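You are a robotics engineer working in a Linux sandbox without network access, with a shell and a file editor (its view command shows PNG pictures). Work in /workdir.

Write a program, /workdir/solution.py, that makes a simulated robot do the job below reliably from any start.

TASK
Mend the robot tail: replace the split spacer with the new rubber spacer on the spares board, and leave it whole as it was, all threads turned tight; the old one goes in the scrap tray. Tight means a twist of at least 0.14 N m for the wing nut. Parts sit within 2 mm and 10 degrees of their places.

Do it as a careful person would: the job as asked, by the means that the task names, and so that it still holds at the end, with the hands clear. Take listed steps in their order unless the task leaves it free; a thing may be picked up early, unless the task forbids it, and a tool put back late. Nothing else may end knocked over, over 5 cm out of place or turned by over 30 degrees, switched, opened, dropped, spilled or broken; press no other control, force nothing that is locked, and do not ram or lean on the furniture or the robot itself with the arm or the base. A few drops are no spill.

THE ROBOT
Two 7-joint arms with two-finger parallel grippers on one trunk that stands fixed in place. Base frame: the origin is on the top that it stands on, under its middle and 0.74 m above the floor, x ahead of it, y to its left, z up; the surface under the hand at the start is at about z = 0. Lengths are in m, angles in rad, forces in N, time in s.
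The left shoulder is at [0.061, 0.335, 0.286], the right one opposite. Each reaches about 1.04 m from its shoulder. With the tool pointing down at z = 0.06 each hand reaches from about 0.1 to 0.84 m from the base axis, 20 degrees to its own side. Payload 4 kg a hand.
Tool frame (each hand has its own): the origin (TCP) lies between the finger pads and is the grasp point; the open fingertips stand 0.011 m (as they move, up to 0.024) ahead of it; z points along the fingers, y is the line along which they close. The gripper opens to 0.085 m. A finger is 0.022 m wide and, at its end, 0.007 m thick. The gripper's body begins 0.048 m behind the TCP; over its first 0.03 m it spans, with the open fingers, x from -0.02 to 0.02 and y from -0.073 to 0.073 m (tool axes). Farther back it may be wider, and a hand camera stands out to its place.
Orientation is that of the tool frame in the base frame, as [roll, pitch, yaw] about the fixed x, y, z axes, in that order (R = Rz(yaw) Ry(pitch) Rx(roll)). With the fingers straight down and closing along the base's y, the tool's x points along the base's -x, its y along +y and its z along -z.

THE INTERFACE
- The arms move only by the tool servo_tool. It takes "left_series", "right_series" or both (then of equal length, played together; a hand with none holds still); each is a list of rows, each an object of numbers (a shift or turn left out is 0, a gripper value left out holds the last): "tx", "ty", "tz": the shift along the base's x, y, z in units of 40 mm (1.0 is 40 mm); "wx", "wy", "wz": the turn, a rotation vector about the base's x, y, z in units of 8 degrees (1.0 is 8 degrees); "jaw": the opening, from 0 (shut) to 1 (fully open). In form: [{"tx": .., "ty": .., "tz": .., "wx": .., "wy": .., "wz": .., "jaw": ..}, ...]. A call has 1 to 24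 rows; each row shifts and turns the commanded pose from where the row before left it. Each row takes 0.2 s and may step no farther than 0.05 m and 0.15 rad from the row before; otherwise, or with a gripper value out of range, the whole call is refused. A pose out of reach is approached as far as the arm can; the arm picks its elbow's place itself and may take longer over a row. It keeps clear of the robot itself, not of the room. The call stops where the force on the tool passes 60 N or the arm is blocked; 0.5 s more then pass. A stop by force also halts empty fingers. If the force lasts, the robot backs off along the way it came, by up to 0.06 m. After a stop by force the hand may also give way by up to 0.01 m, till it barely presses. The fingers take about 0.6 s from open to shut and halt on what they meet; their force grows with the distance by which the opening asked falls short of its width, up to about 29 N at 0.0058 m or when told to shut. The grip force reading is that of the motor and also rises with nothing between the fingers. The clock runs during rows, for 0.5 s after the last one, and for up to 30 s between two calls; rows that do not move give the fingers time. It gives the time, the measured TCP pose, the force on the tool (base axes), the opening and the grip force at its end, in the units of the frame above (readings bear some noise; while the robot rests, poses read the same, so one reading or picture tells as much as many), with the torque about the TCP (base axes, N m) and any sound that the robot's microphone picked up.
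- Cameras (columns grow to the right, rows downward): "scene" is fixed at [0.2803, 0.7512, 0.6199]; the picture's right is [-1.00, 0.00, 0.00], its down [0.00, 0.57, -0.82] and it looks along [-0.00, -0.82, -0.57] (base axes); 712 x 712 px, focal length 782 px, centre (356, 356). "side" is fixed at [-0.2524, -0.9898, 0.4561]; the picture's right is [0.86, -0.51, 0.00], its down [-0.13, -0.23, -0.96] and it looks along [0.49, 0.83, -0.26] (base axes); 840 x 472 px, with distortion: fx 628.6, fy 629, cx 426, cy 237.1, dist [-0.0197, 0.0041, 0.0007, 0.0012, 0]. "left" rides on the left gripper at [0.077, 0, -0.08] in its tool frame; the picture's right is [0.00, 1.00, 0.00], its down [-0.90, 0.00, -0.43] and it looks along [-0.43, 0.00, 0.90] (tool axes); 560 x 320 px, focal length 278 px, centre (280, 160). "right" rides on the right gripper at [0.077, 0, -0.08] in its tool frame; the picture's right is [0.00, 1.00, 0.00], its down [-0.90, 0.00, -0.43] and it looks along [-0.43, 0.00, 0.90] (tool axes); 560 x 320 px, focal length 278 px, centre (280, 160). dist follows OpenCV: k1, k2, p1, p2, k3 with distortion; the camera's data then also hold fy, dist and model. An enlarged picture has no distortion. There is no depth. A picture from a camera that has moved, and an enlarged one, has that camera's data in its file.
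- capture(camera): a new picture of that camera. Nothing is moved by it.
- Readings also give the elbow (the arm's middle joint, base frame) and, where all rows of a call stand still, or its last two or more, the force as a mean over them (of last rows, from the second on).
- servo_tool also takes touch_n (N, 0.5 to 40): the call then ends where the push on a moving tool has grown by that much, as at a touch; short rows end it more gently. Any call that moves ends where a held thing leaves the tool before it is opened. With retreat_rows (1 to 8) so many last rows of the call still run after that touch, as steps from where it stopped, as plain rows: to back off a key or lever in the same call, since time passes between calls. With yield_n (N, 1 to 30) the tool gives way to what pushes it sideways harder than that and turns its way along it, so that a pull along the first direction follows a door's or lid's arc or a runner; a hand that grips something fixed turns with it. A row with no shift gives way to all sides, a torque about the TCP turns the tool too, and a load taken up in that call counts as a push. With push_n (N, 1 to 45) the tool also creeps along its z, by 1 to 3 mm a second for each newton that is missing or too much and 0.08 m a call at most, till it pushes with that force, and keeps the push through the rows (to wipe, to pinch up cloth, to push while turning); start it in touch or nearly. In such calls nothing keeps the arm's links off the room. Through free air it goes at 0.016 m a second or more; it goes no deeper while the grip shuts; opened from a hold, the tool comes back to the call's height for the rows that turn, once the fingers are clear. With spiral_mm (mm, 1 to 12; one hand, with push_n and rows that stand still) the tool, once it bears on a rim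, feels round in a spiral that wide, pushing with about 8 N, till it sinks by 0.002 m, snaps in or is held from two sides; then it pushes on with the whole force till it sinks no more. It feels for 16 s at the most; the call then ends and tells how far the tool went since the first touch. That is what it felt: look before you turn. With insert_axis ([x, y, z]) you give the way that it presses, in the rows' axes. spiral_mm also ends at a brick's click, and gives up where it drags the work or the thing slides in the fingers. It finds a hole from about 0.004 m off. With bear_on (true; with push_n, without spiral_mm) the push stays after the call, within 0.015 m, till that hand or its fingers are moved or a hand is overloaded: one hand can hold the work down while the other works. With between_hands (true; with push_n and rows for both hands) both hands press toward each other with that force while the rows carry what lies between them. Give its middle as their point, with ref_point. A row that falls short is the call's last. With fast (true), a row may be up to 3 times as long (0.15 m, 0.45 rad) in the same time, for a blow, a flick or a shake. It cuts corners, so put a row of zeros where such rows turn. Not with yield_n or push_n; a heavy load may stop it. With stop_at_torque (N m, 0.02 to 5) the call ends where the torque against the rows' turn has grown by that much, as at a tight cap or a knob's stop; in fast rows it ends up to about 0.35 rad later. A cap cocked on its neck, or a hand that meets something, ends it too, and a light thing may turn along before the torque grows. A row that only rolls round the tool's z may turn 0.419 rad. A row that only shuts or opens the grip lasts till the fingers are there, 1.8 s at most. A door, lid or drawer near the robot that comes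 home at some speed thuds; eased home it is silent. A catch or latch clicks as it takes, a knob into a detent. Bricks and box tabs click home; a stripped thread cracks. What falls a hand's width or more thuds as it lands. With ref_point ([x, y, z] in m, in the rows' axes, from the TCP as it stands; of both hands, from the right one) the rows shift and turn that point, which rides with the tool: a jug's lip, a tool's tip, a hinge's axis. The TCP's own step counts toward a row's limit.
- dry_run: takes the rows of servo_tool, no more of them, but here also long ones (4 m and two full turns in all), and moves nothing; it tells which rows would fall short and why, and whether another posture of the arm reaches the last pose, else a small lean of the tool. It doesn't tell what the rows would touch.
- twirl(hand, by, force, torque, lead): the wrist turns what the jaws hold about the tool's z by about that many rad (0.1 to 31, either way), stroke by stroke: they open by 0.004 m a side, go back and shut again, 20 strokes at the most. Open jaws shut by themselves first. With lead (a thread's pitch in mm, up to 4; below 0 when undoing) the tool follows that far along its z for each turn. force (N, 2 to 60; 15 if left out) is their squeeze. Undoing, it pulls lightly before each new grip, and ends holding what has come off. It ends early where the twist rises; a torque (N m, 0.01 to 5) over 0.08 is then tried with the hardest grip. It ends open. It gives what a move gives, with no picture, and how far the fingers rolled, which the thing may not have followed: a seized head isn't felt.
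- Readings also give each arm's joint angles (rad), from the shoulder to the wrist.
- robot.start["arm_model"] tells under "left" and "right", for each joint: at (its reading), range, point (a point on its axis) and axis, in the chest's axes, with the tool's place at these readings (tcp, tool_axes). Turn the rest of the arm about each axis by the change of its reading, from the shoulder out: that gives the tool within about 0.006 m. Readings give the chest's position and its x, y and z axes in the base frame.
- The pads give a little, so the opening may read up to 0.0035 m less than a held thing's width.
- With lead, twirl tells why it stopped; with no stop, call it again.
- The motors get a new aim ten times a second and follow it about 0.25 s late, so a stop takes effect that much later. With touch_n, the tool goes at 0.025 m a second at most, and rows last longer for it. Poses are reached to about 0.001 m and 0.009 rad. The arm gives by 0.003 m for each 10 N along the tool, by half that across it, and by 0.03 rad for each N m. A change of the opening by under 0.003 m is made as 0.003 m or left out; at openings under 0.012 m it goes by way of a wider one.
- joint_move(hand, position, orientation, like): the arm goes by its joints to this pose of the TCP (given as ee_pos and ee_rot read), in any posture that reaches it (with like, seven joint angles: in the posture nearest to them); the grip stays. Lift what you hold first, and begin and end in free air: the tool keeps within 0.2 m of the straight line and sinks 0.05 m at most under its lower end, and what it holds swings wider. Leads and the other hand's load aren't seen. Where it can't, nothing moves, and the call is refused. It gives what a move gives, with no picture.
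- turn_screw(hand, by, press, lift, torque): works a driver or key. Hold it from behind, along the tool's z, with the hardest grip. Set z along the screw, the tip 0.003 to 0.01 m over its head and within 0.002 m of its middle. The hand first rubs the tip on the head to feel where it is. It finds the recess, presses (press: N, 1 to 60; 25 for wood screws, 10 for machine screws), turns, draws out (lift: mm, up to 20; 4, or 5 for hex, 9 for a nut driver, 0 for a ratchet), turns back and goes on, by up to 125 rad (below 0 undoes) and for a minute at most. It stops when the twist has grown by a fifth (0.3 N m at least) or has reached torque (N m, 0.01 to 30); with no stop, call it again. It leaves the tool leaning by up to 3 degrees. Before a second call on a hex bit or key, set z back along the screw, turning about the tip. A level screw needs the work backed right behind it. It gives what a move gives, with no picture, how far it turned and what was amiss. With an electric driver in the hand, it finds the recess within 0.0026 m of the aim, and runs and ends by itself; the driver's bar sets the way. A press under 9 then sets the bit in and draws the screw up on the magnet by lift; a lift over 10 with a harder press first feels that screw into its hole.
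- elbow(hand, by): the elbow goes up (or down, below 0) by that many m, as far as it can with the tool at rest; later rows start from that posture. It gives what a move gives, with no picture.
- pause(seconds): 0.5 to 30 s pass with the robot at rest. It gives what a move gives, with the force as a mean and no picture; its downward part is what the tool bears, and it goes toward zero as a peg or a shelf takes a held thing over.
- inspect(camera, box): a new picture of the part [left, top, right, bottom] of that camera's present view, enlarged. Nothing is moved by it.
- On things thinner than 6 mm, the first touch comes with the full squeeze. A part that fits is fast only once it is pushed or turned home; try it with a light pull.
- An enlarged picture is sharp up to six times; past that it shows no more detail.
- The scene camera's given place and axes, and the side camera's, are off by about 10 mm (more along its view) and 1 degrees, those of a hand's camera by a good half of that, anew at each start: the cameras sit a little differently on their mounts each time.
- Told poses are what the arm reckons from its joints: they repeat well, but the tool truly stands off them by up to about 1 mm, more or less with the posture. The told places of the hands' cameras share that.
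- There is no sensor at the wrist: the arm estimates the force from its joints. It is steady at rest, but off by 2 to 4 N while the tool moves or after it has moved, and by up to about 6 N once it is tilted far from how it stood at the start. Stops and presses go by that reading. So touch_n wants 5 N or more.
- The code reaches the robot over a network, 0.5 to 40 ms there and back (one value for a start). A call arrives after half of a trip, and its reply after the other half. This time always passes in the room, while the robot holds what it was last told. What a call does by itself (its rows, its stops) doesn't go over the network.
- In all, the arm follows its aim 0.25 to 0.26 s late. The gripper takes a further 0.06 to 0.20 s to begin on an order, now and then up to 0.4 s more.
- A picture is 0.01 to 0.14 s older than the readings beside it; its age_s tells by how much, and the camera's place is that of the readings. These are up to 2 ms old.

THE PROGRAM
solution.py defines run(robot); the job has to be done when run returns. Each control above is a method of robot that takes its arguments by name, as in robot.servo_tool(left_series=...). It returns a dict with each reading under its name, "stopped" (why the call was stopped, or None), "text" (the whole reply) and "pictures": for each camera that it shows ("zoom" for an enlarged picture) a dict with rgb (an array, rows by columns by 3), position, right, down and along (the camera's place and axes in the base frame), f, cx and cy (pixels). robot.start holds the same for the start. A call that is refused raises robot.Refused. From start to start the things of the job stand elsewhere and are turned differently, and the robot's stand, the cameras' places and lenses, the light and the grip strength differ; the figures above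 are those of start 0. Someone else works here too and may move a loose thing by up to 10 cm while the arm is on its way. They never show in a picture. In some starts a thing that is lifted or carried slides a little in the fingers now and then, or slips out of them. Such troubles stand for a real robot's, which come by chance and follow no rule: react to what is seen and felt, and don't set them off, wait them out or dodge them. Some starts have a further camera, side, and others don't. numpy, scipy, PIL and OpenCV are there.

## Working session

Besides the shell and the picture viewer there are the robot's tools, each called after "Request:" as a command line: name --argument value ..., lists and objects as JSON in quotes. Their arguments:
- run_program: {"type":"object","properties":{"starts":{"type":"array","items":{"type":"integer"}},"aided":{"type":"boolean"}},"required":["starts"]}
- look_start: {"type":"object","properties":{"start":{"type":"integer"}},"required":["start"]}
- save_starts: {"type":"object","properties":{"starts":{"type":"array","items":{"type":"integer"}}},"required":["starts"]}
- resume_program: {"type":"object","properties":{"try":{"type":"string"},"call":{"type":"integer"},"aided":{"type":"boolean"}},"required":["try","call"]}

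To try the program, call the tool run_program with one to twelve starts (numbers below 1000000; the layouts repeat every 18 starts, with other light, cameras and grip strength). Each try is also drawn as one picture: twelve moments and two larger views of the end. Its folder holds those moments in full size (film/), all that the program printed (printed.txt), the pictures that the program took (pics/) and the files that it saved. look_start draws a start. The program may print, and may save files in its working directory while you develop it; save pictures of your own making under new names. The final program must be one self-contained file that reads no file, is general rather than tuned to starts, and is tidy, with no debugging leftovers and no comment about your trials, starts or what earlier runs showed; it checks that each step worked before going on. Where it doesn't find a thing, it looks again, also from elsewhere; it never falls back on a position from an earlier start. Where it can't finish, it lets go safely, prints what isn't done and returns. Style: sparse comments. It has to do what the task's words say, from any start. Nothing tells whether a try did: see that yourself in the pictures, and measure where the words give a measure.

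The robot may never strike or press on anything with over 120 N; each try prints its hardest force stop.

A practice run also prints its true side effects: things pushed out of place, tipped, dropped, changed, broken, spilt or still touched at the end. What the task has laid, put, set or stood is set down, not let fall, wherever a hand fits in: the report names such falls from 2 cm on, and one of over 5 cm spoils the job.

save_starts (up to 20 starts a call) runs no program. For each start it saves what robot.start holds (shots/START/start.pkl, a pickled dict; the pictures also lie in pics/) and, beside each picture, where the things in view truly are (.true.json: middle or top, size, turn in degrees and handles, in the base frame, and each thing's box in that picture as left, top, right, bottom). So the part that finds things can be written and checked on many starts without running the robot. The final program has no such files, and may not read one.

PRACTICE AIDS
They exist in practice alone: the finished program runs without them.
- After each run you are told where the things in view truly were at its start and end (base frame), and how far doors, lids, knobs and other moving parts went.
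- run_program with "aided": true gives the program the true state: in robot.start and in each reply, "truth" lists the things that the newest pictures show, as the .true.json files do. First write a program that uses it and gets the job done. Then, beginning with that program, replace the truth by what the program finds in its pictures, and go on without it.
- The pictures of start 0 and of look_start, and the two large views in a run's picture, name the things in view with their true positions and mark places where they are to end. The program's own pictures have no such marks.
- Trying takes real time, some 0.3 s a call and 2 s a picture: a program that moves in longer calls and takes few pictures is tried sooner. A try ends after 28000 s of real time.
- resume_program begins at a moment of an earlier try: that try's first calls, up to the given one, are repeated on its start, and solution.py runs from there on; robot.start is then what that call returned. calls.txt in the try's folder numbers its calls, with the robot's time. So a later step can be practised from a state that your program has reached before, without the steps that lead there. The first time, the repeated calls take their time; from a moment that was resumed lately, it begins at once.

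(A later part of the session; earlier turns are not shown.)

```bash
        arm.move(raised(goal, 0.04))
        short = arm.feel(goal[2, 3] - 0.004, force=6, step=0.004, slack=0.007)
        note('set down', part.name, short - 0.004, arm.force)  #DEV
        if short > 0.008:
            raise Mishap('something is under the %s' % part.name)
        self.release(spread)
        part.pose = self.levelled(part, part.pose)
        arm.move(raised(arm.aim, 0.055), step=0.02)

    def free_spot(self, part):
        room, H = self.table.room(), self.terrain()
        reach = distance_to(self.arm.shoulder)
        for other in self.loose_parts():
            room = np.minimum(room, distance_to(other.middle) - (0.04 if other is self.new else 0.022))
        tail = distance_to(self.stand[:3, 3])
        cost = tail + 4 * np.maximum(0, 0.055 - room) + 2 * np.maximum(0, 0.3 - reach) + 2 * np.maximum(0, reach - 0.6)
        cost[(room < 0.038) | (tail < 0.135) | (reach < 0.255) | (reach > 0.7)] = np.inf
        options, now = [], self.arm.twist(self.arm.aim)
        for _ in range(5):
            best = np.unravel_index(cost.argmin(), cost.shape)
            poses = [upright(GRID[best], 0, turn) @ inv(self.in_hand) for turn in TURNS]
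            options += [(10 * cost[best] + 0.1 * abs(self.arm.twist(T) - now), T) for T in poses]
            cost[distance_to(GRID[best]) < 0.04] = np.inf
        return self.choose(options, H - 0.003, part.width) @ self.in_hand

    def lay_aside(self, part):
        for _ in range(3):
            place = self.free_spot(part)
            goal = place @ inv(self.in_hand)
            self.travel(at_height(goal, 0.2) @ pose(-0.02 * X))
            self.map_table()
            if self.table.room()[distance_to(place[:3, 3]) < CELL].max() > 0.033:
                break
        self.set_down(place)
        if not self.see(part):
            self.find(part)

    def scrap(self, part):
        tray = self.tray = self.see_tray()
        poses = [tray @ upright((0, 0), 0, turn) @ inv(self.in_hand) for turn in TURNS]
        H = self.terrain()
        H[(abs(apply(inv(tray), GRID)[..., :2]) < (0.049, 0.039)).all(-1)] = 0
        H[self.table.outline(TRAY) & (abs(apply(inv(tray), GRID)[..., :2]) > (0.06, 0.05)).any(-1)] = 0
        goal = self.choose([(3 * abs(T[:3, 1] @ tray[:3, 1]), T) for T in poses], H - 0.008, part.width - 0.006)
        self.set_down(goal @ self.in_hand, 0.008)
        if not self.see(part):
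            self.find(part)

    # ------------------------------------------------------------ putting together

    def put_on(self, part):
        arm = self.arm
        options = [(cost, seat @ inv(self.in_hand)) for cost, seat in self.seats(part)]
        seat = inv(self.stand) @ self.choose(options, self.terrain(tail=False), part.width) @ self.in_hand
        goal = lambda z, shift=0: at_height(pose(shift * np.ones(3)) @ self.stand @ seat, z) @ inv(self.in_hand)
        for forward, sideways in ((0, 0), (0, 0), (1.2, 0), (-1.2, 0), (0, 1.2), (0, -1.2)):
            ahead = np.cross(goal(0)[:3, 1], -Z)
            self.travel(goal(ROD_TOP + 0.038, -0.035 * ahead))
            self.see_hold()
            self.see_rod()
            shift = (forward * ahead + sideways * goal(0)[:3, 1]) * MM
            arm.move(goal(ROD_TOP + 0.016, shift), step=0.02)
            arm.settle(goal(ROD_TOP + 0.004, shift), step=0.01)
            if self.press_tip(goal(part.seat)) if part is self.tip else self.slide_down(part, goal):
                part.on_tail = True
                self.release()
                part.pose = at_height(self.stand @ seat, THREAD_START if part is self.nut else part.seat)
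                arm.move(at_height(arm.aim, 0.245), step=0.02)
                if not self.see(part):
                    self.find(part)
                return
            arm.feel(goal(ROD_TOP + 0.015)[2, 3], force=10)
        raise Mishap('the %s does not go onto the rod' % part.name)

    def slide_down(self, part, goal):
        arm = self.arm
        rest = THREAD_START if part is self.nut else part.seat
        bottom = goal(rest)[2, 3] - 0.003
        above = arm.feel(bottom, force=6, step=0.004, slack=4.5 * MM) - 0.003
        note('slid', part.name, above, arm.force)  #DEV
        for turn in (0.05, -0.1, 0.05):
            if above < 1.5 * MM or rest + above > ROD_TOP - 0.003:
                break
            arm.push(self.stand @ upright((0, 0), 0, turn) @ inv(self.stand) @ arm.aim)
            above = arm.feel(bottom, force=9, step=0.003, slack=4.5 * MM) - 0.003
            note('slid', part.name, above, arm.force)  #DEV
        return above < (0.012 if part.shape is SPACER else 0.003)

    def press_tip(self, home):
        arm = self.arm
        for _ in range(2):
            arm.push(at_height(arm.aim, home[2, 3] - 0.006), step=0.003, touch_n=20)
            note('pressed', arm.T[2, 3] - home[2, 3], arm.force, arm.text[-60:])  #DEV
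            if 'snap' in arm.text or arm.T[2, 3] < home[2, 3] + 1.5 * MM:
                return True
        return False

    # ------------------------------------------------------------ the wing nut

    def nut_hand(self, twist, dz=0.0):
        return hand_pose(np.r_[self.stand[:2, 3], self.nut.pose[2, 3] + dz + self.nut.tips + reach_of(self.nut.width)], twist)

    def grip_wings(self, direction):
        """Grip the wing tips where the wrist has room to turn this way; gives the twist and the room."""
        arm, nut = self.arm, self.nut
        first = arm.easy_twist(self.nut_hand(0)) - direction * 2.2
        twist = first + direction * ((direction * (yaw_of(nut.pose) + PI / 2 - first) + 0.02) % PI - 0.02)
        arm.jaws(0.05)
        arm.move(self.nut_hand(twist), turn=0.25)
        arm.settle(self.nut_hand(twist))
        arm.jaws(0)
        if abs(arm.width - nut.width) > 0.0015:
            raise Mishap('the fingers missed the wings')
        return twist, min(PI, 4.4 - abs(twist - first))

    def turn_nut(self, twist, by):
        lead = by / (2 * PI) * PITCH
        self.arm.push(self.nut_hand(twist + by, lead * (2 if by < 0 else 1)))
        z = np.clip(self.nut.pose[2, 3] + lead, self.nut.seat, THREAD_START)
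        self.nut.pose = upright(self.stand[:2, 3], z, twist + by - PI / 2)

    def spin_nut(self, angle):
        """Turn the nut on the rod, half a turn a stroke; above zero undoes it."""
        arm, direction = self.arm, np.sign(angle)
        grip = self.approach(self.nut)
        self.descend(self.nut.pose @ grip)
        while abs(angle) > 0.01:
            twist, room = self.grip_wings(direction)
            by = direction * min(room, abs(angle))
            self.turn_nut(twist, by)
            angle -= by
            note('stroke', angle / 2 / PI, arm.width, arm.torque, arm.force, arm.roll)  #DEV
        arm.jaws(0.05)
        arm.move(at_height(arm.aim, 0.245), step=0.02)

    def see_wings(self):
        """The yaws of the nut and of the stand, seen past the fingers."""
        view = self.picture(np.vstack([self.nut.points(), apply(self.stand, PLATE.marks[:, :3] * MM)]), 0.004)
        guesses = [self.nut.pose @ upright((0, 0), 0, yaw) for yaw in (0, 0.15, 0.3)]
        T = self.fit(view, self.nut, guesses, 0.002, (0.002, 0.002, 5e-4, 1e-3, 1e-3, 0.2), [(ROD, self.stand)])
        score, stand = self.fit_plate(view, self.stand, (-0.2, -0.1, 0), 0.004)
        note('wings', score, np.degrees(yaw_of(stand)))  #DEV
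        if T is None or score < 0.3:
            raise Mishap('the wing nut is not to be seen')
        self.nut.pose = upright(self.stand[:2, 3], self.nut.pose[2, 3], yaw_of(T))
        self.stand = upright(self.stand[:2, 3], 0, yaw_of(stand))
        return yaw_of(T), yaw_of(stand)

    def let_twist_go(self):
        """Open the fingers; gives the twist that they held till then."""
        held = self.arm.torque
        self.arm.jaws(0.05)
        return held - self.arm.torque

    def screw_down(self):
        arm, nut = self.arm, self.nut
        note('nut placed at', np.degrees(wrap(yaw_of(nut.pose) - yaw_of(self.stand))))  #DEV
        self.spin_nut(-2 * PI * 5.2)
        self.see_stand()
        self.descend(nut.pose @ self.approach(nut))
        stopped = False
        for _ in range(6):
            twist, room = self.grip_wings(-1)
            lag, stand = np.subtract(self.see_wings(), (twist, 0))
            for _ in range(int(room / 0.25)):
                self.turn_nut(twist, -0.25)
                twist -= 0.25
                yaw, now = self.see_wings()
                note('  lag', np.degrees(wrap(yaw - twist - lag, PI)), np.degrees(wrap(now - stand)), arm.torque, arm.width)  #DEV
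                stopped = wrap(yaw - twist - lag, PI) > 0.06 or wrap(now - stand) < -0.04
                if stopped:
                    break
            note('twist held', self.let_twist_go(), np.degrees(wrap(yaw_of(nut.pose) - yaw_of(self.stand))))  #DEV
            if stopped:
                break
        experiment(self)  #DEV
        arm.jaws(0.05)
        arm.move(at_height(arm.aim, 0.245), step=0.02)

    # ------------------------------------------------------------ the job

    def seated(self, part):
        rest = THREAD_START if part is self.nut else part.seat
        yaw = wrap(yaw_of(part.pose) - yaw_of(self.stand)) if part.period == 2 * PI else 0
        return part.on_tail and part.pose[2, 3] < rest + 1.8 * MM and part.pose[2, 2] > np.cos(0.14) and abs(yaw) < 0.14

    def in_tray(self, part):
        return self.tray is not None and not part.on_tail and (abs(apply(inv(self.tray), part.middle)) < (0.05, 0.04, 0.02)).all()

    def recover(self):
        """Get clear after a mishap, keeping what is still held."""
        arm = self.arm
        arm.read(self.robot.pause(seconds=1.0))
        arm.aim = arm.T
        if self.held and not self.holds(self.held):
            self.release()
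        elif not self.held:
            arm.jaws(max(arm.width, 0.05))
        if arm.aim[2, 3] < 0.245:
            arm.feel(0.25, force=12)

    def keep_trying(self, step, tries=5):
        for attempt in range(tries):
            try:
                return step(attempt)
            except (Mishap, self.robot.Refused) as mishap:
                note('MISHAP', repr(mishap))  #DEV
                last = mishap
                try:
                    self.recover()
                except Mishap:
                    pass
        raise last

    def bring(self, part, place, is_there):
        def step(attempt):
            if attempt and not self.held:
                self.find(part)
                if is_there(part):
                    return
            if not self.held:
                self.take(part, place == self.put_on)
            place(part)
            if not is_there(part):
                raise Mishap('the %s did not end in its place' % part.name)
        note('=== bring', part.name, place.__name__)  #DEV
        self.keep_trying(step)

    def prepare(self):
        right, left = self.other_arm, self.arm
        right.move(at_height(right.aim, 0.4))
        park = hand_pose((0.28, -0.62, 0.42), 0)
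        right.move(hand_pose(park[:3, 3], swing_twist(right.aim)[1] + right.easy_twist(park) - right.easy_twist(right.aim)))
        left.move(at_height(left.aim, 0.4))
        left.read(self.robot.joint_move(hand='left', position=[0.22, 0.12, 0.4], orientation=[PI, 0, PI + 0.1], like=[0.9, -0.2, 0, 1.7, 0, 1.6, 2.2]))
        left.aim = left.T

        def step(attempt):
            views = self.survey()
            self.table = Table(views)
            self.calibrate(self.table.stand_place(views))
            return views
        views = self.keep_trying(step, 3)
        self.tray = None
        for part in self.stack + [self.split]:
            part.pose, part.on_tail = raised(self.stand, part.seat), True
        for view in views:
            view.set_mount(self.mount)
            self.table.note(view, self.known_things(view), lasting=True)
        self.keep_trying(lambda attempt: self.find(self.new, views[:2 * (attempt == 0)]), 2)

    def mend(self):
        self.prepare()
        for part in self.stack:
            self.bring(part, self.lay_aside, lambda p: not p.on_tail)
        self.bring(self.split, self.scrap, self.in_tray)
        for part in [self.new] + self.stack[::-1]:
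            self.bring(part, self.put_on, self.seated)
            if part is self.nut:
                self.screw_down()
        self.arm.move(at_height(self.arm.aim, 0.32))


def run(robot):
    Job(robot).mend()
E
cat > dev/hooks.py <<'E'


# ---- dev hooks
import pickle as _pk, traceback as _tb, os as _os
_out = open('out.txt', 'w'); _S = {'n': 0, 'job': None, 'truth': None, 'log': []}
_os.makedirs('sk', exist_ok=True)
def _fmt(x):
    if isinstance(x, (float, np.floating)): return '%.4g' % round(float(x), 4)
    if isinstance(x, (np.ndarray, tuple)): return str(np.round(np.array(x, float), 4).tolist()).replace(' ', '')
    return str(x).replace('\n', ' ')
def note(*a):
    _out.write('%5.0f %s\n' % (_S['job'].arm.time, ' '.join(_fmt(x) for x in a))); _out.flush()
def truth(part, T):
    names = {'tip': 'tail tip', 'wing nut': 'wing nut', 'split spacer': 'split spacer'}
    name = names.get(part.name, 'tail segment' if part.period else 'rubber spacer')
    c = apply(T, part.shape.middle + (X * 0.0065 if name == 'tail segment' else 0))
    ts = [t for t in _S['truth'] or [] if t['name'] == name and 'centre' in t]
    if not ts: return ''
    t = min(ts, key=lambda t: norm(c - t['centre']))
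    return 'err %s yaw %s tilt %s' % (_fmt(np.round((c - t['centre']) * 1000, 1)), t['yaw'], t['tilt'])
def sketch(view, tag, *items):
    im = np.clip(view.rgb, 0, 255).astype(np.uint8).copy()
    for it in items:
        for u in view.outline(*it)[1]: im[int(round(u[1])), int(round(u[0]))] = (0, 255, 0)
    _S['n'] += 1
    cv2.imwrite('sk_%03d_t%d_%s.jpg' % (_S['n'], _S['job'].arm.time, tag.replace(' ', '')), im[..., ::-1], [cv2.IMWRITE_JPEG_QUALITY, 88])
    _S['log'].append(dict(tag=tag, t=_S['job'].arm.time, rgb=np.uint8(view.rgb), hand=view.hand, mount=inv(view.hand) @ view.camera, f=view.f, centre=view.centre, width=view.width,
                          items=[it[1] for it in items], truth=_S['truth'], stand=_S['job'].stand))
class _Spy:
    def __init__(s, r): s._r = r
    def __getattr__(s, k):
        f = getattr(s._r, k)
        if k in ('start', 'Refused'): return f
        def g(**kw):
            o = f(**kw)
            if k in ('capture', 'inspect'): _S['truth'] = o.get('truth')
            if k == 'dry_run' and 'fall short' in o['text']: note('   dry', o['text'][:150])
            if k != 'dry_run':
                ex = [l for l in o['text'].split('\n') if l.startswith(('heard', 'left hand', 'right hand'))]
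                if ex: note('   >>', ex)
                if o.get('stopped') and 'as was asked' not in o['stopped']: note('   STOP', o['stopped'])
            return o
        return g
_init = Job.__init__
def _init2(s, r): _init(s, r); _S['job'] = s
Job.__init__ = _init2
_run = run
def run(robot):
    try:
        _run(_Spy(robot)); note('END')
    except BaseException:
        note('CRASH', _tb.format_exc()[-900:])
    finally:
        _pk.dump(_S['log'], open('log.pkl', 'wb'))
        j = _S['job']
        if j.table is not None and j.stand is not None:
            pal = np.array([(190, 160, 120), (100, 160, 120), (200, 30, 30), (170, 170, 180), (250, 120, 0), (120, 0, 160), (0, 0, 0)], np.uint8)
            im = np.hstack([pal[j.table.label], np.dstack([np.uint8(np.sqrt(j.terrain() / 0.28) * 255)] * 3)])
            cv2.imwrite('map.png', im[..., ::-1])
def experiment(j):
    arm, nut = j.arm, j.nut
    for by in (0.07, 0.14):
        twist, room = j.grip_wings(-1); a = arm.torque
        j.turn_nut(twist, -by); b = arm.torque
        note('EXP tips', by, a, b, 'held', j.let_twist_go(), np.degrees(j.see_wings()))
    for last in (0.1, 0.25, 0.45, 0.5):
        mid = arm.easy_twist(j.nut_hand(0)); twist = mid + 0.3 + wrap(yaw_of(nut.pose) - mid - 0.3, PI)
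        arm.move(j.nut_hand(twist, 0.001), turn=0.25); arm.settle(j.nut_hand(twist, 0.001)); arm.jaws(0); a = arm.torque; w = arm.width
        arm.push(j.nut_hand(twist - last, 0.001), turn=0.07); b = arm.torque; w2 = arm.width
        arm.jaws(0.028); c = arm.torque; arm.jaws(0.05)
        note('EXP hub', last, w, w2, a, b, 'held', b - c, b - arm.torque, np.degrees(j.see_wings()))
E
cat > dev/build.py <<'E'
import sys
src=open('/workdir/dev/vis.py').read().rstrip()+'\n\n\n'+open('/workdir/dev/ctl.py').read()
if 'final' in sys.argv:
    src=''.join(l for l in src.splitlines(True) if '#DEV' not in l)
else:
    src+=open('/workdir/dev/hooks.py').read()
open(sys.argv[-1] if sys.argv[-1].endswith('.py') and len(sys.argv)>1 else '/workdir/solution.py','w').write(src)
compile(src,'s','exec'); print(len(src.splitlines()),'lines')
E
python3 dev/build.py
cat > dev/t6.py <<'E'
import os,pickle,sys,time
os.chdir('/tmp'); sys.path.insert(0,'/workdir'); sys.path.insert(0,'/workdir/dev')
from solution import *
import solution as S
from lm import sheet
ims=[]
for r in (2,4,11,8,9):
    log=pickle.load(open('/workdir/runs/010_start%d/log.pkl'%r,'rb'))
    class R: start=pickle.load(open('/workdir/shots/%d/start.pkl'%r,'rb'))
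    j=Job(R)
    V=[View(l['pic'],l['p'],CAMERA,l['w']) for l in log[:2]]
    t=time.time(); j.table=Table(V); p=j.table.stand_place(V); 
    st=[t for t in R.start.get('truth',[])+log[0]['truth']+log[1]['truth'] if t['name']=='tail stand'][0]
    j.stand=upright(p,0,np.radians(st['yaw']))
    for v in V: j.table.note(v,j.known_things(v),True)
    print(r,p,st['centre'],[np.round(j.candidates(v,j.new),3).tolist() for v in V],time.time()-t)
    pal = np.array([(190, 160, 120), (100, 160, 120), (200, 30, 30), (170, 170, 180), (250, 120, 0), (120, 0, 160), (0, 0, 0)], np.uint8)
    ims+=[pal[j.table.label], np.uint8(np.sqrt(j.terrain() / 0.28) * 255),np.uint8(np.clip(j.table.room()/0.055,0,1)**2*255)]
sheet(ims,3,scale=1.3)
E
python3 dev/t6.py
```

```text
1340 lines
2 [ 0.176 -0.024  0.   ] [0.174, -0.026, 0.088] [[[0.224, 0.228, 0.01]], [[0.226, 0.237, 0.01]]] 0.3144383430480957
4 [ 0.208 -0.096  0.   ] [0.205, -0.075, 0.088] [[[0.216, 0.136, 0.01]], [[0.217, 0.138, 0.01]]] 0.2980802059173584
11 [0.296 0.112 0.   ] [0.292, 0.117, 0.088] [[[0.351, 0.322, 0.01]], [[0.35, 0.325, 0.01]]] 0.27514123916625977
8 [ 0.208 -0.128  0.   ] [0.213, -0.139, 0.088] [[[0.36, 0.281, 0.01]], [[0.361, 0.288, 0.01]]] 0.297076940536499
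9 [ 0.392 -0.008  0.   ] [0.402, -0.01, 0.088] [[[0.364, 0.24, 0.01]], [[0.363, 0.237, 0.01]]] 0.2707796096801758
```

View /tmp/m.png

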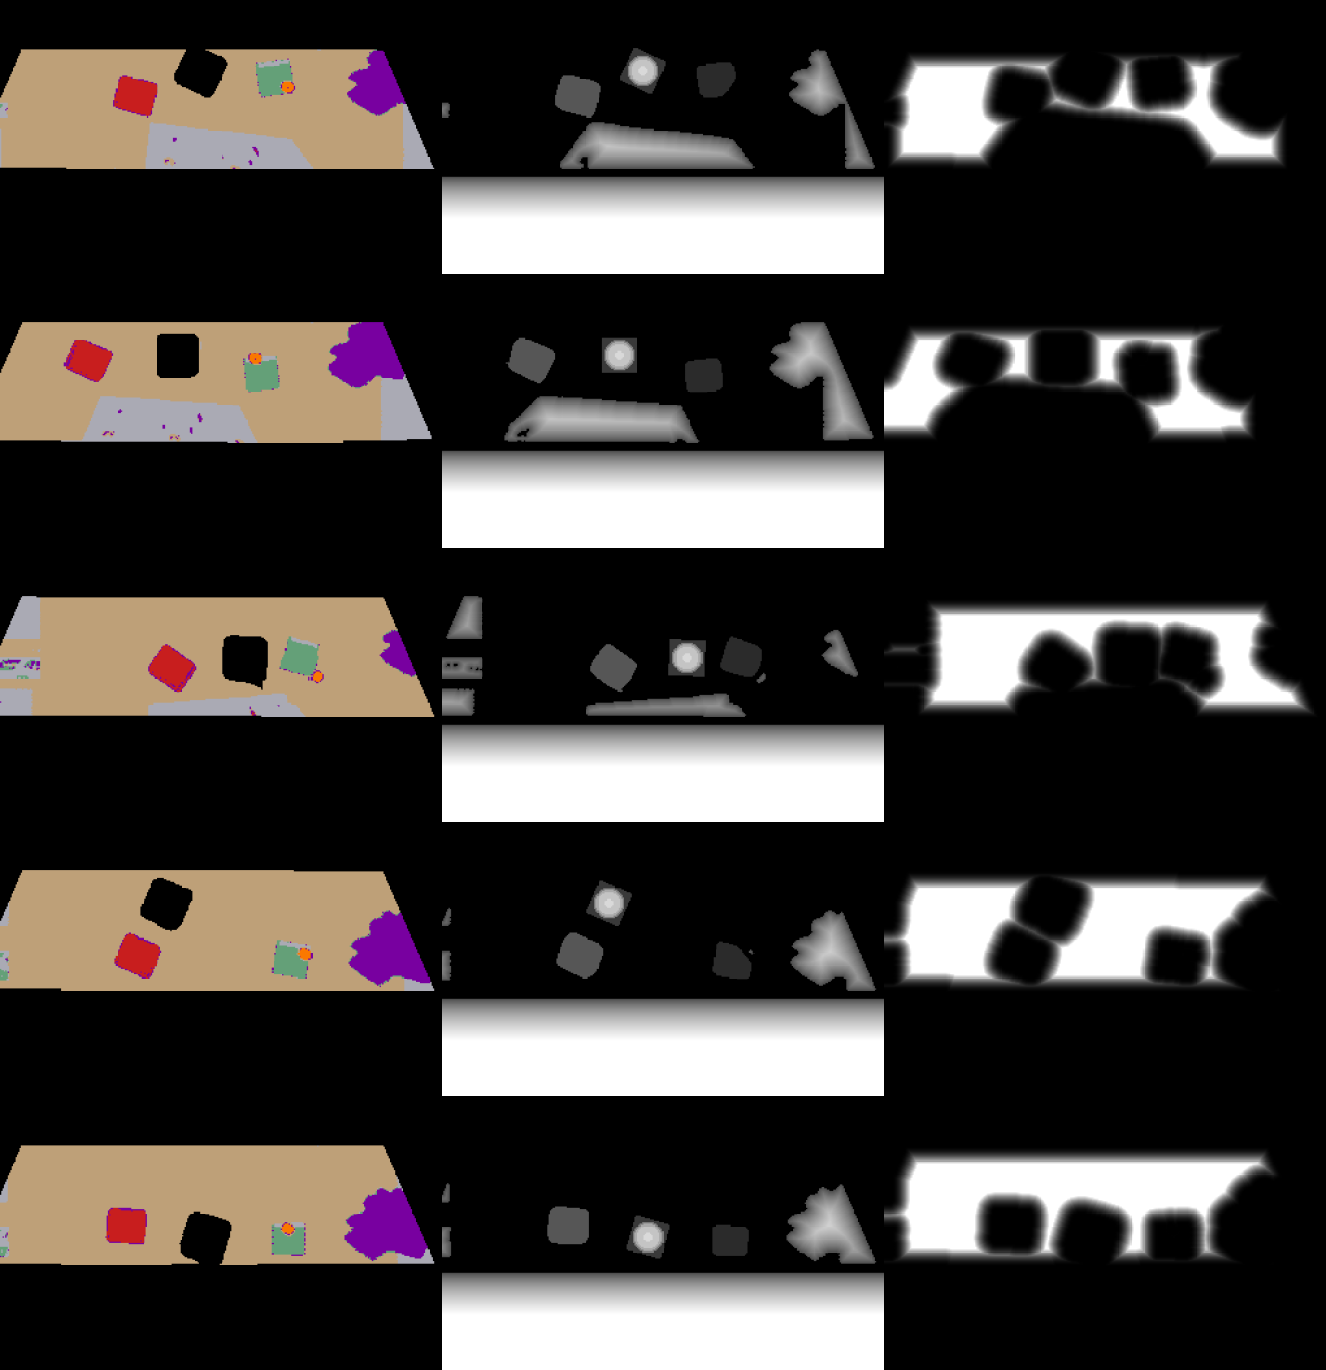

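```bash
cd /workdir; ls; ls dev runs; wc -l dev/*.py; cat dev/vis.py
```

```text
dev
pics
runs
shots
solution.py
start0
dev:
aid1.py
aid2.py
base.py
build.py
ctl.py
hooks.py
lm.py
mont.py
p.sh
t1.py
t2.py
t3.py
t4.py
t5.py
t6.py
vis.py

runs:
002_start9
003_start9
004_start9
005_start9
006_start9
007_start0
007_start1
007_start2
007_start3
008_start0
008_start11
008_start12
008_start14
008_start9
009_start11
009_start2
009_start4
009_start7
009_start8
009_start9
010_start11
010_start2
010_start4
010_start8
010_start9
011_start0
011_start10
011_start12
011_start14
011_start5
011_start9
   196 dev/aid1.py
   176 dev/aid2.py
    66 dev/base.py
     8 dev/build.py
   956 dev/ctl.py
    71 dev/hooks.py
    16 dev/lm.py
    17 dev/mont.py
    48 dev/t1.py
    21 dev/t2.py
    31 dev/t3.py
    54 dev/t4.py
    27 dev/t5.py
    19 dev/t6.py
   311 dev/vis.py
  2017 total
import cv2
import numpy as np
from scipy.spatial.transform import Rotation

PI = np.pi
MM = 0.001
X, Y, Z = np.eye(3)


def pose(p=(0, 0, 0), R=np.eye(3)):
    T = np.eye(4)
    T[:3, :3], T[:3, 3] = R, p
    return T


def rot(v):
    return Rotation.from_rotvec(v).as_matrix()


def rotvec(R):
    return Rotation.from_matrix(R).as_rotvec()


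def apply(T, P):
    return np.asarray(P) @ T[:3, :3].T + T[:3, 3]


def nudged(T, d):
    """T shifted by d[:3] and turned by d[3:], both in its own axes."""
    return T @ pose(d[:3], rot(d[3:]))


def upright(xy, z=0.0, yaw=0.0):
    return pose([xy[0], xy[1], z], rot(Z * yaw))


def yaw_of(T):
    return np.arctan2(T[1, 0], T[0, 0])


def wrap(a, period=2 * PI):
    return (a + period / 2) % period - period / 2


inv = np.linalg.inv
norm = np.linalg.norm


# ---------------------------------------------------------------- shapes (drawn in mm)

def line(a, b, step):
    a, b = np.array(a, float), np.array(b, float)
    n = max(1, int(round(norm(b - a) / step)))
    P = a + np.outer((np.arange(n) + 0.5) / n, b - a)
    return np.c_[P, np.tile((b - a) / norm(b - a), (n, 1))]


def ring(r, z, step):
    a = np.linspace(0, 2 * PI, max(12, int(2 * PI * r / step)), endpoint=False)
    return np.c_[r * np.cos(a), r * np.sin(a), z + 0 * a, -np.sin(a), np.cos(a), 0 * a]


def path(corners, z, step, closed=True):
    c = [(x, y, z) for x, y in corners]
    return np.vstack([line(a, b, step) for a, b in zip(c, c[1:] + c[:closed])])


def square(h):
    return [(h, h), (-h, h), (-h, -h), (h, -h)]


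def turned(profile):
    r, z = np.transpose(profile)
    return lambda P: np.hypot(P[..., 0], P[..., 1]) < np.interp(P[..., 2], z, r, -1, -1)


def box(low, high):
    return lambda P: ((P > low) & (P < high)).all(-1)


class Shape:
    """A solid about its z axis: marked edges, round flanks that give outlines, and what blocks the sight."""

    def __init__(self, marks, flanks, solid, step=1.0):
        self.marks, self.flanks, self.solid, self.step = np.vstack(marks), flanks, solid, step
        self.middle = np.array([0, 0, (self.marks[:, 2].min() + self.marks[:, 2].max()) / 2 * MM])
        self.radius = norm(self.marks[:, :3] * MM - self.middle, axis=1).max()

    def edges(self, eye):
        eye = eye / MM
        E = [self.marks]
        for (r0, z0), (r1, z1) in self.flanks:
            c = (r0 + (eye[2] - z0) * (r1 - r0) / (z1 - z0)) / max(np.hypot(*eye[:2]), 1e-6)
            if abs(c) < 1:
                for a in np.arctan2(eye[1], eye[0]) + np.arccos(c) * np.array([-1, 1]):
                    d = np.array([np.cos(a), np.sin(a), 0])
                    E.append(line(d * r0 + Z * z0, d * r1 + Z * z1, self.step))
        E = np.vstack(E)
        return E[:, :3] * MM, E[:, 3:]

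    def hides(self, P, eye):
        ray = (eye - P) / norm(eye - P, axis=1, keepdims=True)
        return self.solid(P[:, None] / MM + ray[:, None] * np.geomspace(0.4, 130, 48)[:, None]).any(1)


def fin_outline(r):
    root = np.sqrt(r * r - 5.3 ** 2)
    return [(root, 5.3), (r + 13.1, 2), (r + 13.1, -2), (root, -5.3)]


def finned(r, z):
    disc, blade = turned([(r, z), (r, z + 16)]), box((0, -5.3, z), (r + 13.1, 5.3, z + 16))
    return lambda P: disc(P) | blade(P) & (abs(P[..., 1]) < 2 + (r + 13.1 - P[..., 0]) * 0.235)


def segment_shape(r):
    rims = np.vstack([ring(r + 0.08, 16, 1.2), ring(r + 0.08, 0, 2)])
    rims = rims[(rims[:, 0] < 0) | (abs(rims[:, 1]) > 5.3)]
    fin, body, hole = fin_outline(r), finned(r, 0), box((-4.3, -4.3, -1), (4.3, 4.3, 17))
    marks = [rims, path(fin, 16, 0.8, False), path(fin, 0, 2, False), path(square(4.3), 16, 0.7), path(square(4.3), 0, 0.7)]
    return Shape(marks, [((r, 0), (r, 16))], lambda P: body(P) & ~hole(P))


def spacer_shape():
    outer = [(15.3, 0), (16.5, 1.2), (16.5, 8.8), (15.3, 10)]
    inner = [(7.2, -0.01), (6, 1.2), (6, 8.8), (7.2, 10.01)]
    return Shape([ring(r, z, 1.2) for r, z in outer + inner], [outer[1:3]], lambda P: turned(outer)(P) & ~turned(inner)(P))


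def tip_shape():
    profile = [(8.9, 0), (9, 17), (2.5, 34)]
    return Shape([ring(8.9, 0, 0.7), ring(9, 17, 2), ring(2.5, 34, 0.4)], [profile[:2], profile[1:]], turned(profile), 0.7)


def nut_shape():
    hub = [(6.95, 0), (6.95, 8), (6.4, 9)]
    bore = [(3.1, -1), (3.1, 8.4), (3.95, 9.01)]
    wing = box((4.9, -1.8, 3.6), (16.85, 1.8, 14.2))
    marks = [ring(6.95, 0, 1.5), ring(6.95, 8, 0.8), ring(6.4, 9, 0.7), ring(3.95, 9, 0.4)]
    for s in (-1, 1):
        marks.append(path([(4.9 * s, 1.8), (16.85 * s, 1.8), (16.85 * s, -1.8), (4.9 * s, -1.8)], 14.2, 0.7))
        marks.append(path([(7 * s, 1.8), (16.85 * s, 1.8), (16.85 * s, -1.8), (7 * s, -1.8)], 3.6, 1.5, False))
    return Shape(marks, [hub[:2]], lambda P: turned(hub)(P) & ~turned(bore)(P) | wing(P) | wing(P * [-1, 1, 1]))


def rod_shape():
    thread = [(3, 147), (3, 175.5), (2, 177)]
    bar = box((-4, -4, 20), (4, 4, 144))
    return Shape([ring(2, 177, 0.25), ring(3, 175.5, 0.5)], [((3, 164), (3, 175.5))], lambda P: turned(thread)(P) | bar(P), 0.6)


def plate_shape():
    sides = [line(rot(Z * a) @ (52, -46, z), rot(Z * a) @ (52, 46, z), 3) for a in np.arange(4) * PI / 2 for z in (0, 14)]
    column = turned([(31, 0), (31, 45), (20, 120), (16, 147)])
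    return Shape(sides, [], lambda P: box((-52, -52, 0), (52, 52, 14))(P) | column(P))


def fins_shape(levels):
    bodies = [finned(r, z) for r, z in levels]
    marks = [path(fin_outline(r), z + 16, 1, False) for r, z in levels]
    return Shape(marks, [], lambda P: np.any([body(P) for body in bodies], 0))


# ---------------------------------------------------------------- pictures

CAMERA = pose([0.0768, 0, -0.08], np.array([[0, -0.903, -0.4296], [1, 0, 0], [0, -0.4296, 0.903]]))


class View:
    """One picture of the hand camera, with the hand's pose and the camera's mount."""

    def __init__(self, picture, tcp, mount, width):
        axes = np.array([picture[k] for k in ('right', 'down', 'along')], float).T
        self.hand = pose(tcp, rot(rotvec(axes @ CAMERA[:3, :3].T)))
        self.rgb = np.asarray(picture['rgb'], np.float32)
        self.f, self.centre = picture['f'], np.array([picture['cx'], picture['cy']]) - 0.5
        self.size = np.array(self.rgb.shape[1::-1])
        self.width, self.slopes = width, {}
        self.set_mount(mount)

    def set_mount(self, mount):
        self.camera = self.hand @ mount
        self.eye = self.camera[:3, 3]

    def project(self, P):
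        C = (P - self.eye) @ self.camera[:3, :3]
        return self.centre + self.f * C[..., :2] / np.maximum(C[..., 2:], 1e-3)

    def ground(self, uv, z):
        ray = np.concatenate([(uv - self.centre) / self.f, np.ones_like(uv[..., :1], float)], -1) @ self.camera[:3, :3].T
        return self.eye + ray * (z - self.eye[2]) / np.minimum(ray[..., 2:], -1e-3)

    def inside(self, uv, margin=2):
        return ((uv > margin) & (uv < self.size - 1 - margin)).all(-1)

    def sample(self, image, uv):
        return cv2.remap(image, np.float32(uv).reshape(-1, uv.shape[-2], 2), None, cv2.INTER_LINEAR).reshape(uv.shape[:-1] + (-1,))

    def contrast(self, uv, n, blur):
        """How sharply the colour changes at these pixels along n rather than across it."""
        if blur not in self.slopes:
            r, g, b = cv2.GaussianBlur(self.rgb, (0, 0), blur).transpose(2, 0, 1)
            level = cv2.GaussianBlur(self.rgb.mean(2), (0, 0), 6)[..., None] + 25
            gy, gx = np.gradient(np.dstack([(r + g + b) / 3, 0.8 * (r - b), g - (r + b) / 2]), axis=(0, 1)) / level * blur * 2.5
            self.slopes[blur] = np.dstack([(gx * gx).sum(2), (gx * gy).sum(2), (gy * gy).sum(2)]).astype(np.float32)
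        J = self.sample(self.slopes[blur], uv)
        along = J[..., 0] * n[..., 0] ** 2 + 2 * J[..., 1] * n[..., 0] * n[..., 1] + J[..., 2] * n[..., 1] ** 2
        return np.sqrt(np.maximum(along, 0)) - np.sqrt(np.maximum(J[..., 0] + J[..., 2] - along, 0))

    def behind_fingers(self, P):
        tool = inv(self.hand)
        P, eye = apply(tool, P), apply(tool, self.eye)
        S = P[:, None] + (eye - P)[:, None] * np.linspace(0.01, 0.8, 40)[:, None]
        tips = reach_of(self.width)
        return ((abs(S[..., 0]) < 0.0115) & (abs(S[..., 1]) > self.width / 2) & (S[..., 2] < tips)
                & (abs(S[..., 1]) < self.width / 2 + 0.007 + 0.6 * (tips - S[..., 2]))).any(1)

    def outline(self, shape, T, others=()):
        """The shape's edge points that this picture should show: in its own frame, as pixels, and their normals."""
        eye = apply(inv(T), self.eye)
        P, along = shape.edges(eye)
        W = apply(T, P)
        uv = self.project(W)
        keep = self.inside(uv) & ~shape.hides(P, eye) & ~self.behind_fingers(W)
        for other, place in others:
            keep &= ~other.hides(apply(inv(place), W), apply(inv(place), self.eye))
        d = (self.project(apply(T, P + along * 1e-4)) - uv)[keep]
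        return P[keep], uv[keep], d[:, ::-1] * [1, -1] / (norm(d, axis=1, keepdims=True) + 1e-9)

    def colour(self, P):
        uv = self.project(P)
        return self.sample(self.rgb, uv[self.inside(uv)][None])[0] if self.inside(uv).any() else np.zeros((0, 3))


def reach_of(width):
    """How far the fingertips stand ahead of the TCP."""
    return np.interp(width, [0.017, 0.033, 0.038, 0.05, 0.085], [0.024, 0.023, 0.0225, 0.0208, 0.011])


def strength(c):
    c = np.maximum(c, 0)
    return c * c / (c * c + 0.05 ** 2)


def slide(view, shape, T, span, others=()):
    """The best level shift of T within span, and its score."""
    P, uv, n = view.outline(shape, T, others)
    if len(P) < 20:
        return 0.0, T
    middle = apply(T, shape.middle)
    reach = min(span * view.f / norm(middle - view.eye), 90)
    stride = max(2.0, reach / 16)
    steps = np.arange(-int(reach / stride), int(reach / stride) + 1) * stride
    shifts = np.stack(np.meshgrid(steps, steps), -1).reshape(-1, 2)
    few = np.linspace(0, len(P) - 1, min(len(P), 110)).astype(int)
    scores = strength(view.contrast(uv[few] + shifts[:, None], n[few], 2.0 if stride < 3.5 else 3.0)).mean(1)
    shift = view.ground(view.project(middle) + shifts[scores.argmax()], middle[2]) - middle
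    return scores.max(), pose(shift) @ T


def matches(view, shape, T, reach, others=()):
    """For each edge point, the nearest strong edge of the picture along its normal."""
    P, uv, n = view.outline(shape, T, others)
    if len(P) == 0:
        return P, uv, n, np.zeros(0), np.zeros(0)
    s = np.arange(-reach, reach + 0.1, 0.5)
    c = view.contrast(uv[:, None] + s[:, None] * n[:, None], n[:, None], 1.0)
    peak = np.zeros(c.shape, bool)
    peak[:, 1:-1] = (c[:, 1:-1] >= c[:, :-2]) & (c[:, 1:-1] > c[:, 2:])
    worth = np.sqrt(np.maximum(c, 0)) * peak * np.exp(-(s / reach) ** 2 * 1.5)
    k, rows = np.clip(worth.argmax(1), 1, len(s) - 2), np.arange(len(P))
    a, b, d = c[rows, k - 1], c[rows, k], c[rows, k + 1]
    off = s[k] + np.clip(0.25 * (a - d) / (a - 2 * b + d - 1e-9), -0.5, 0.5)
    return P, uv + off[:, None] * n, n, strength(b) * peak[rows, k], off


def misfit(view, T, found):
    P, uv, n = found[:3]
    return ((view.project(apply(T, P)) - uv) * n).sum(1)


def solve(errors, x, weight, scales):
    """Robust Gauss-Newton on pixel errors, with a unit prior on x."""
    for scale in scales:
        e = errors(x)
        J = np.array([errors(x + d) - e for d in np.eye(len(x)) * 1e-3]).T * 1e3
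        w = 0.25 * weight / (scale ** 2 + e ** 2)
        x = x - np.linalg.solve(J.T @ (J * w[:, None]) + np.eye(len(x)), J.T @ (w * e) + x)
    return x


def refine(view, shape, T, sigma, others=(), prior=None):
    """Fit the pose to the picture's edges; sigma tells how far each of its six values may stray from the prior."""
    sigma = np.array(sigma, float)
    prior = T if prior is None else prior
    D = inv(prior) @ T
    x = np.r_[D[:3, 3], rotvec(D[:3, :3])] / sigma
    for reach, scale in ((7, 3), (4, 1.5), (3, 1), (2.5, 0.7)):
        found = matches(view, shape, nudged(prior, x * sigma), reach, others)
        if len(found[0]) < 20:
            return 0.0, T
        x = solve(lambda x: misfit(view, nudged(prior, x * sigma), found), x, found[3], [scale] * 3)
    T = nudged(prior, x * sigma)
    _, _, _, weight, off = matches(view, shape, T, 2.5, others)
    return float((weight * np.exp(-(off / 1.2) ** 2)).mean()) if len(off) >= 20 else 0.0, T


def locate(view, shape, guesses, span, sigma, others=(), keep=3):
    """The best fit near any of the guessed poses: (score, pose)."""
    starts = sorted((slide(view, shape, T, span, others) for T in guesses), key=lambda s: -s[0])
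    return max((refine(view, shape, T, sigma, others) for _, T in starts[:keep]), key=lambda s: s[0])
```

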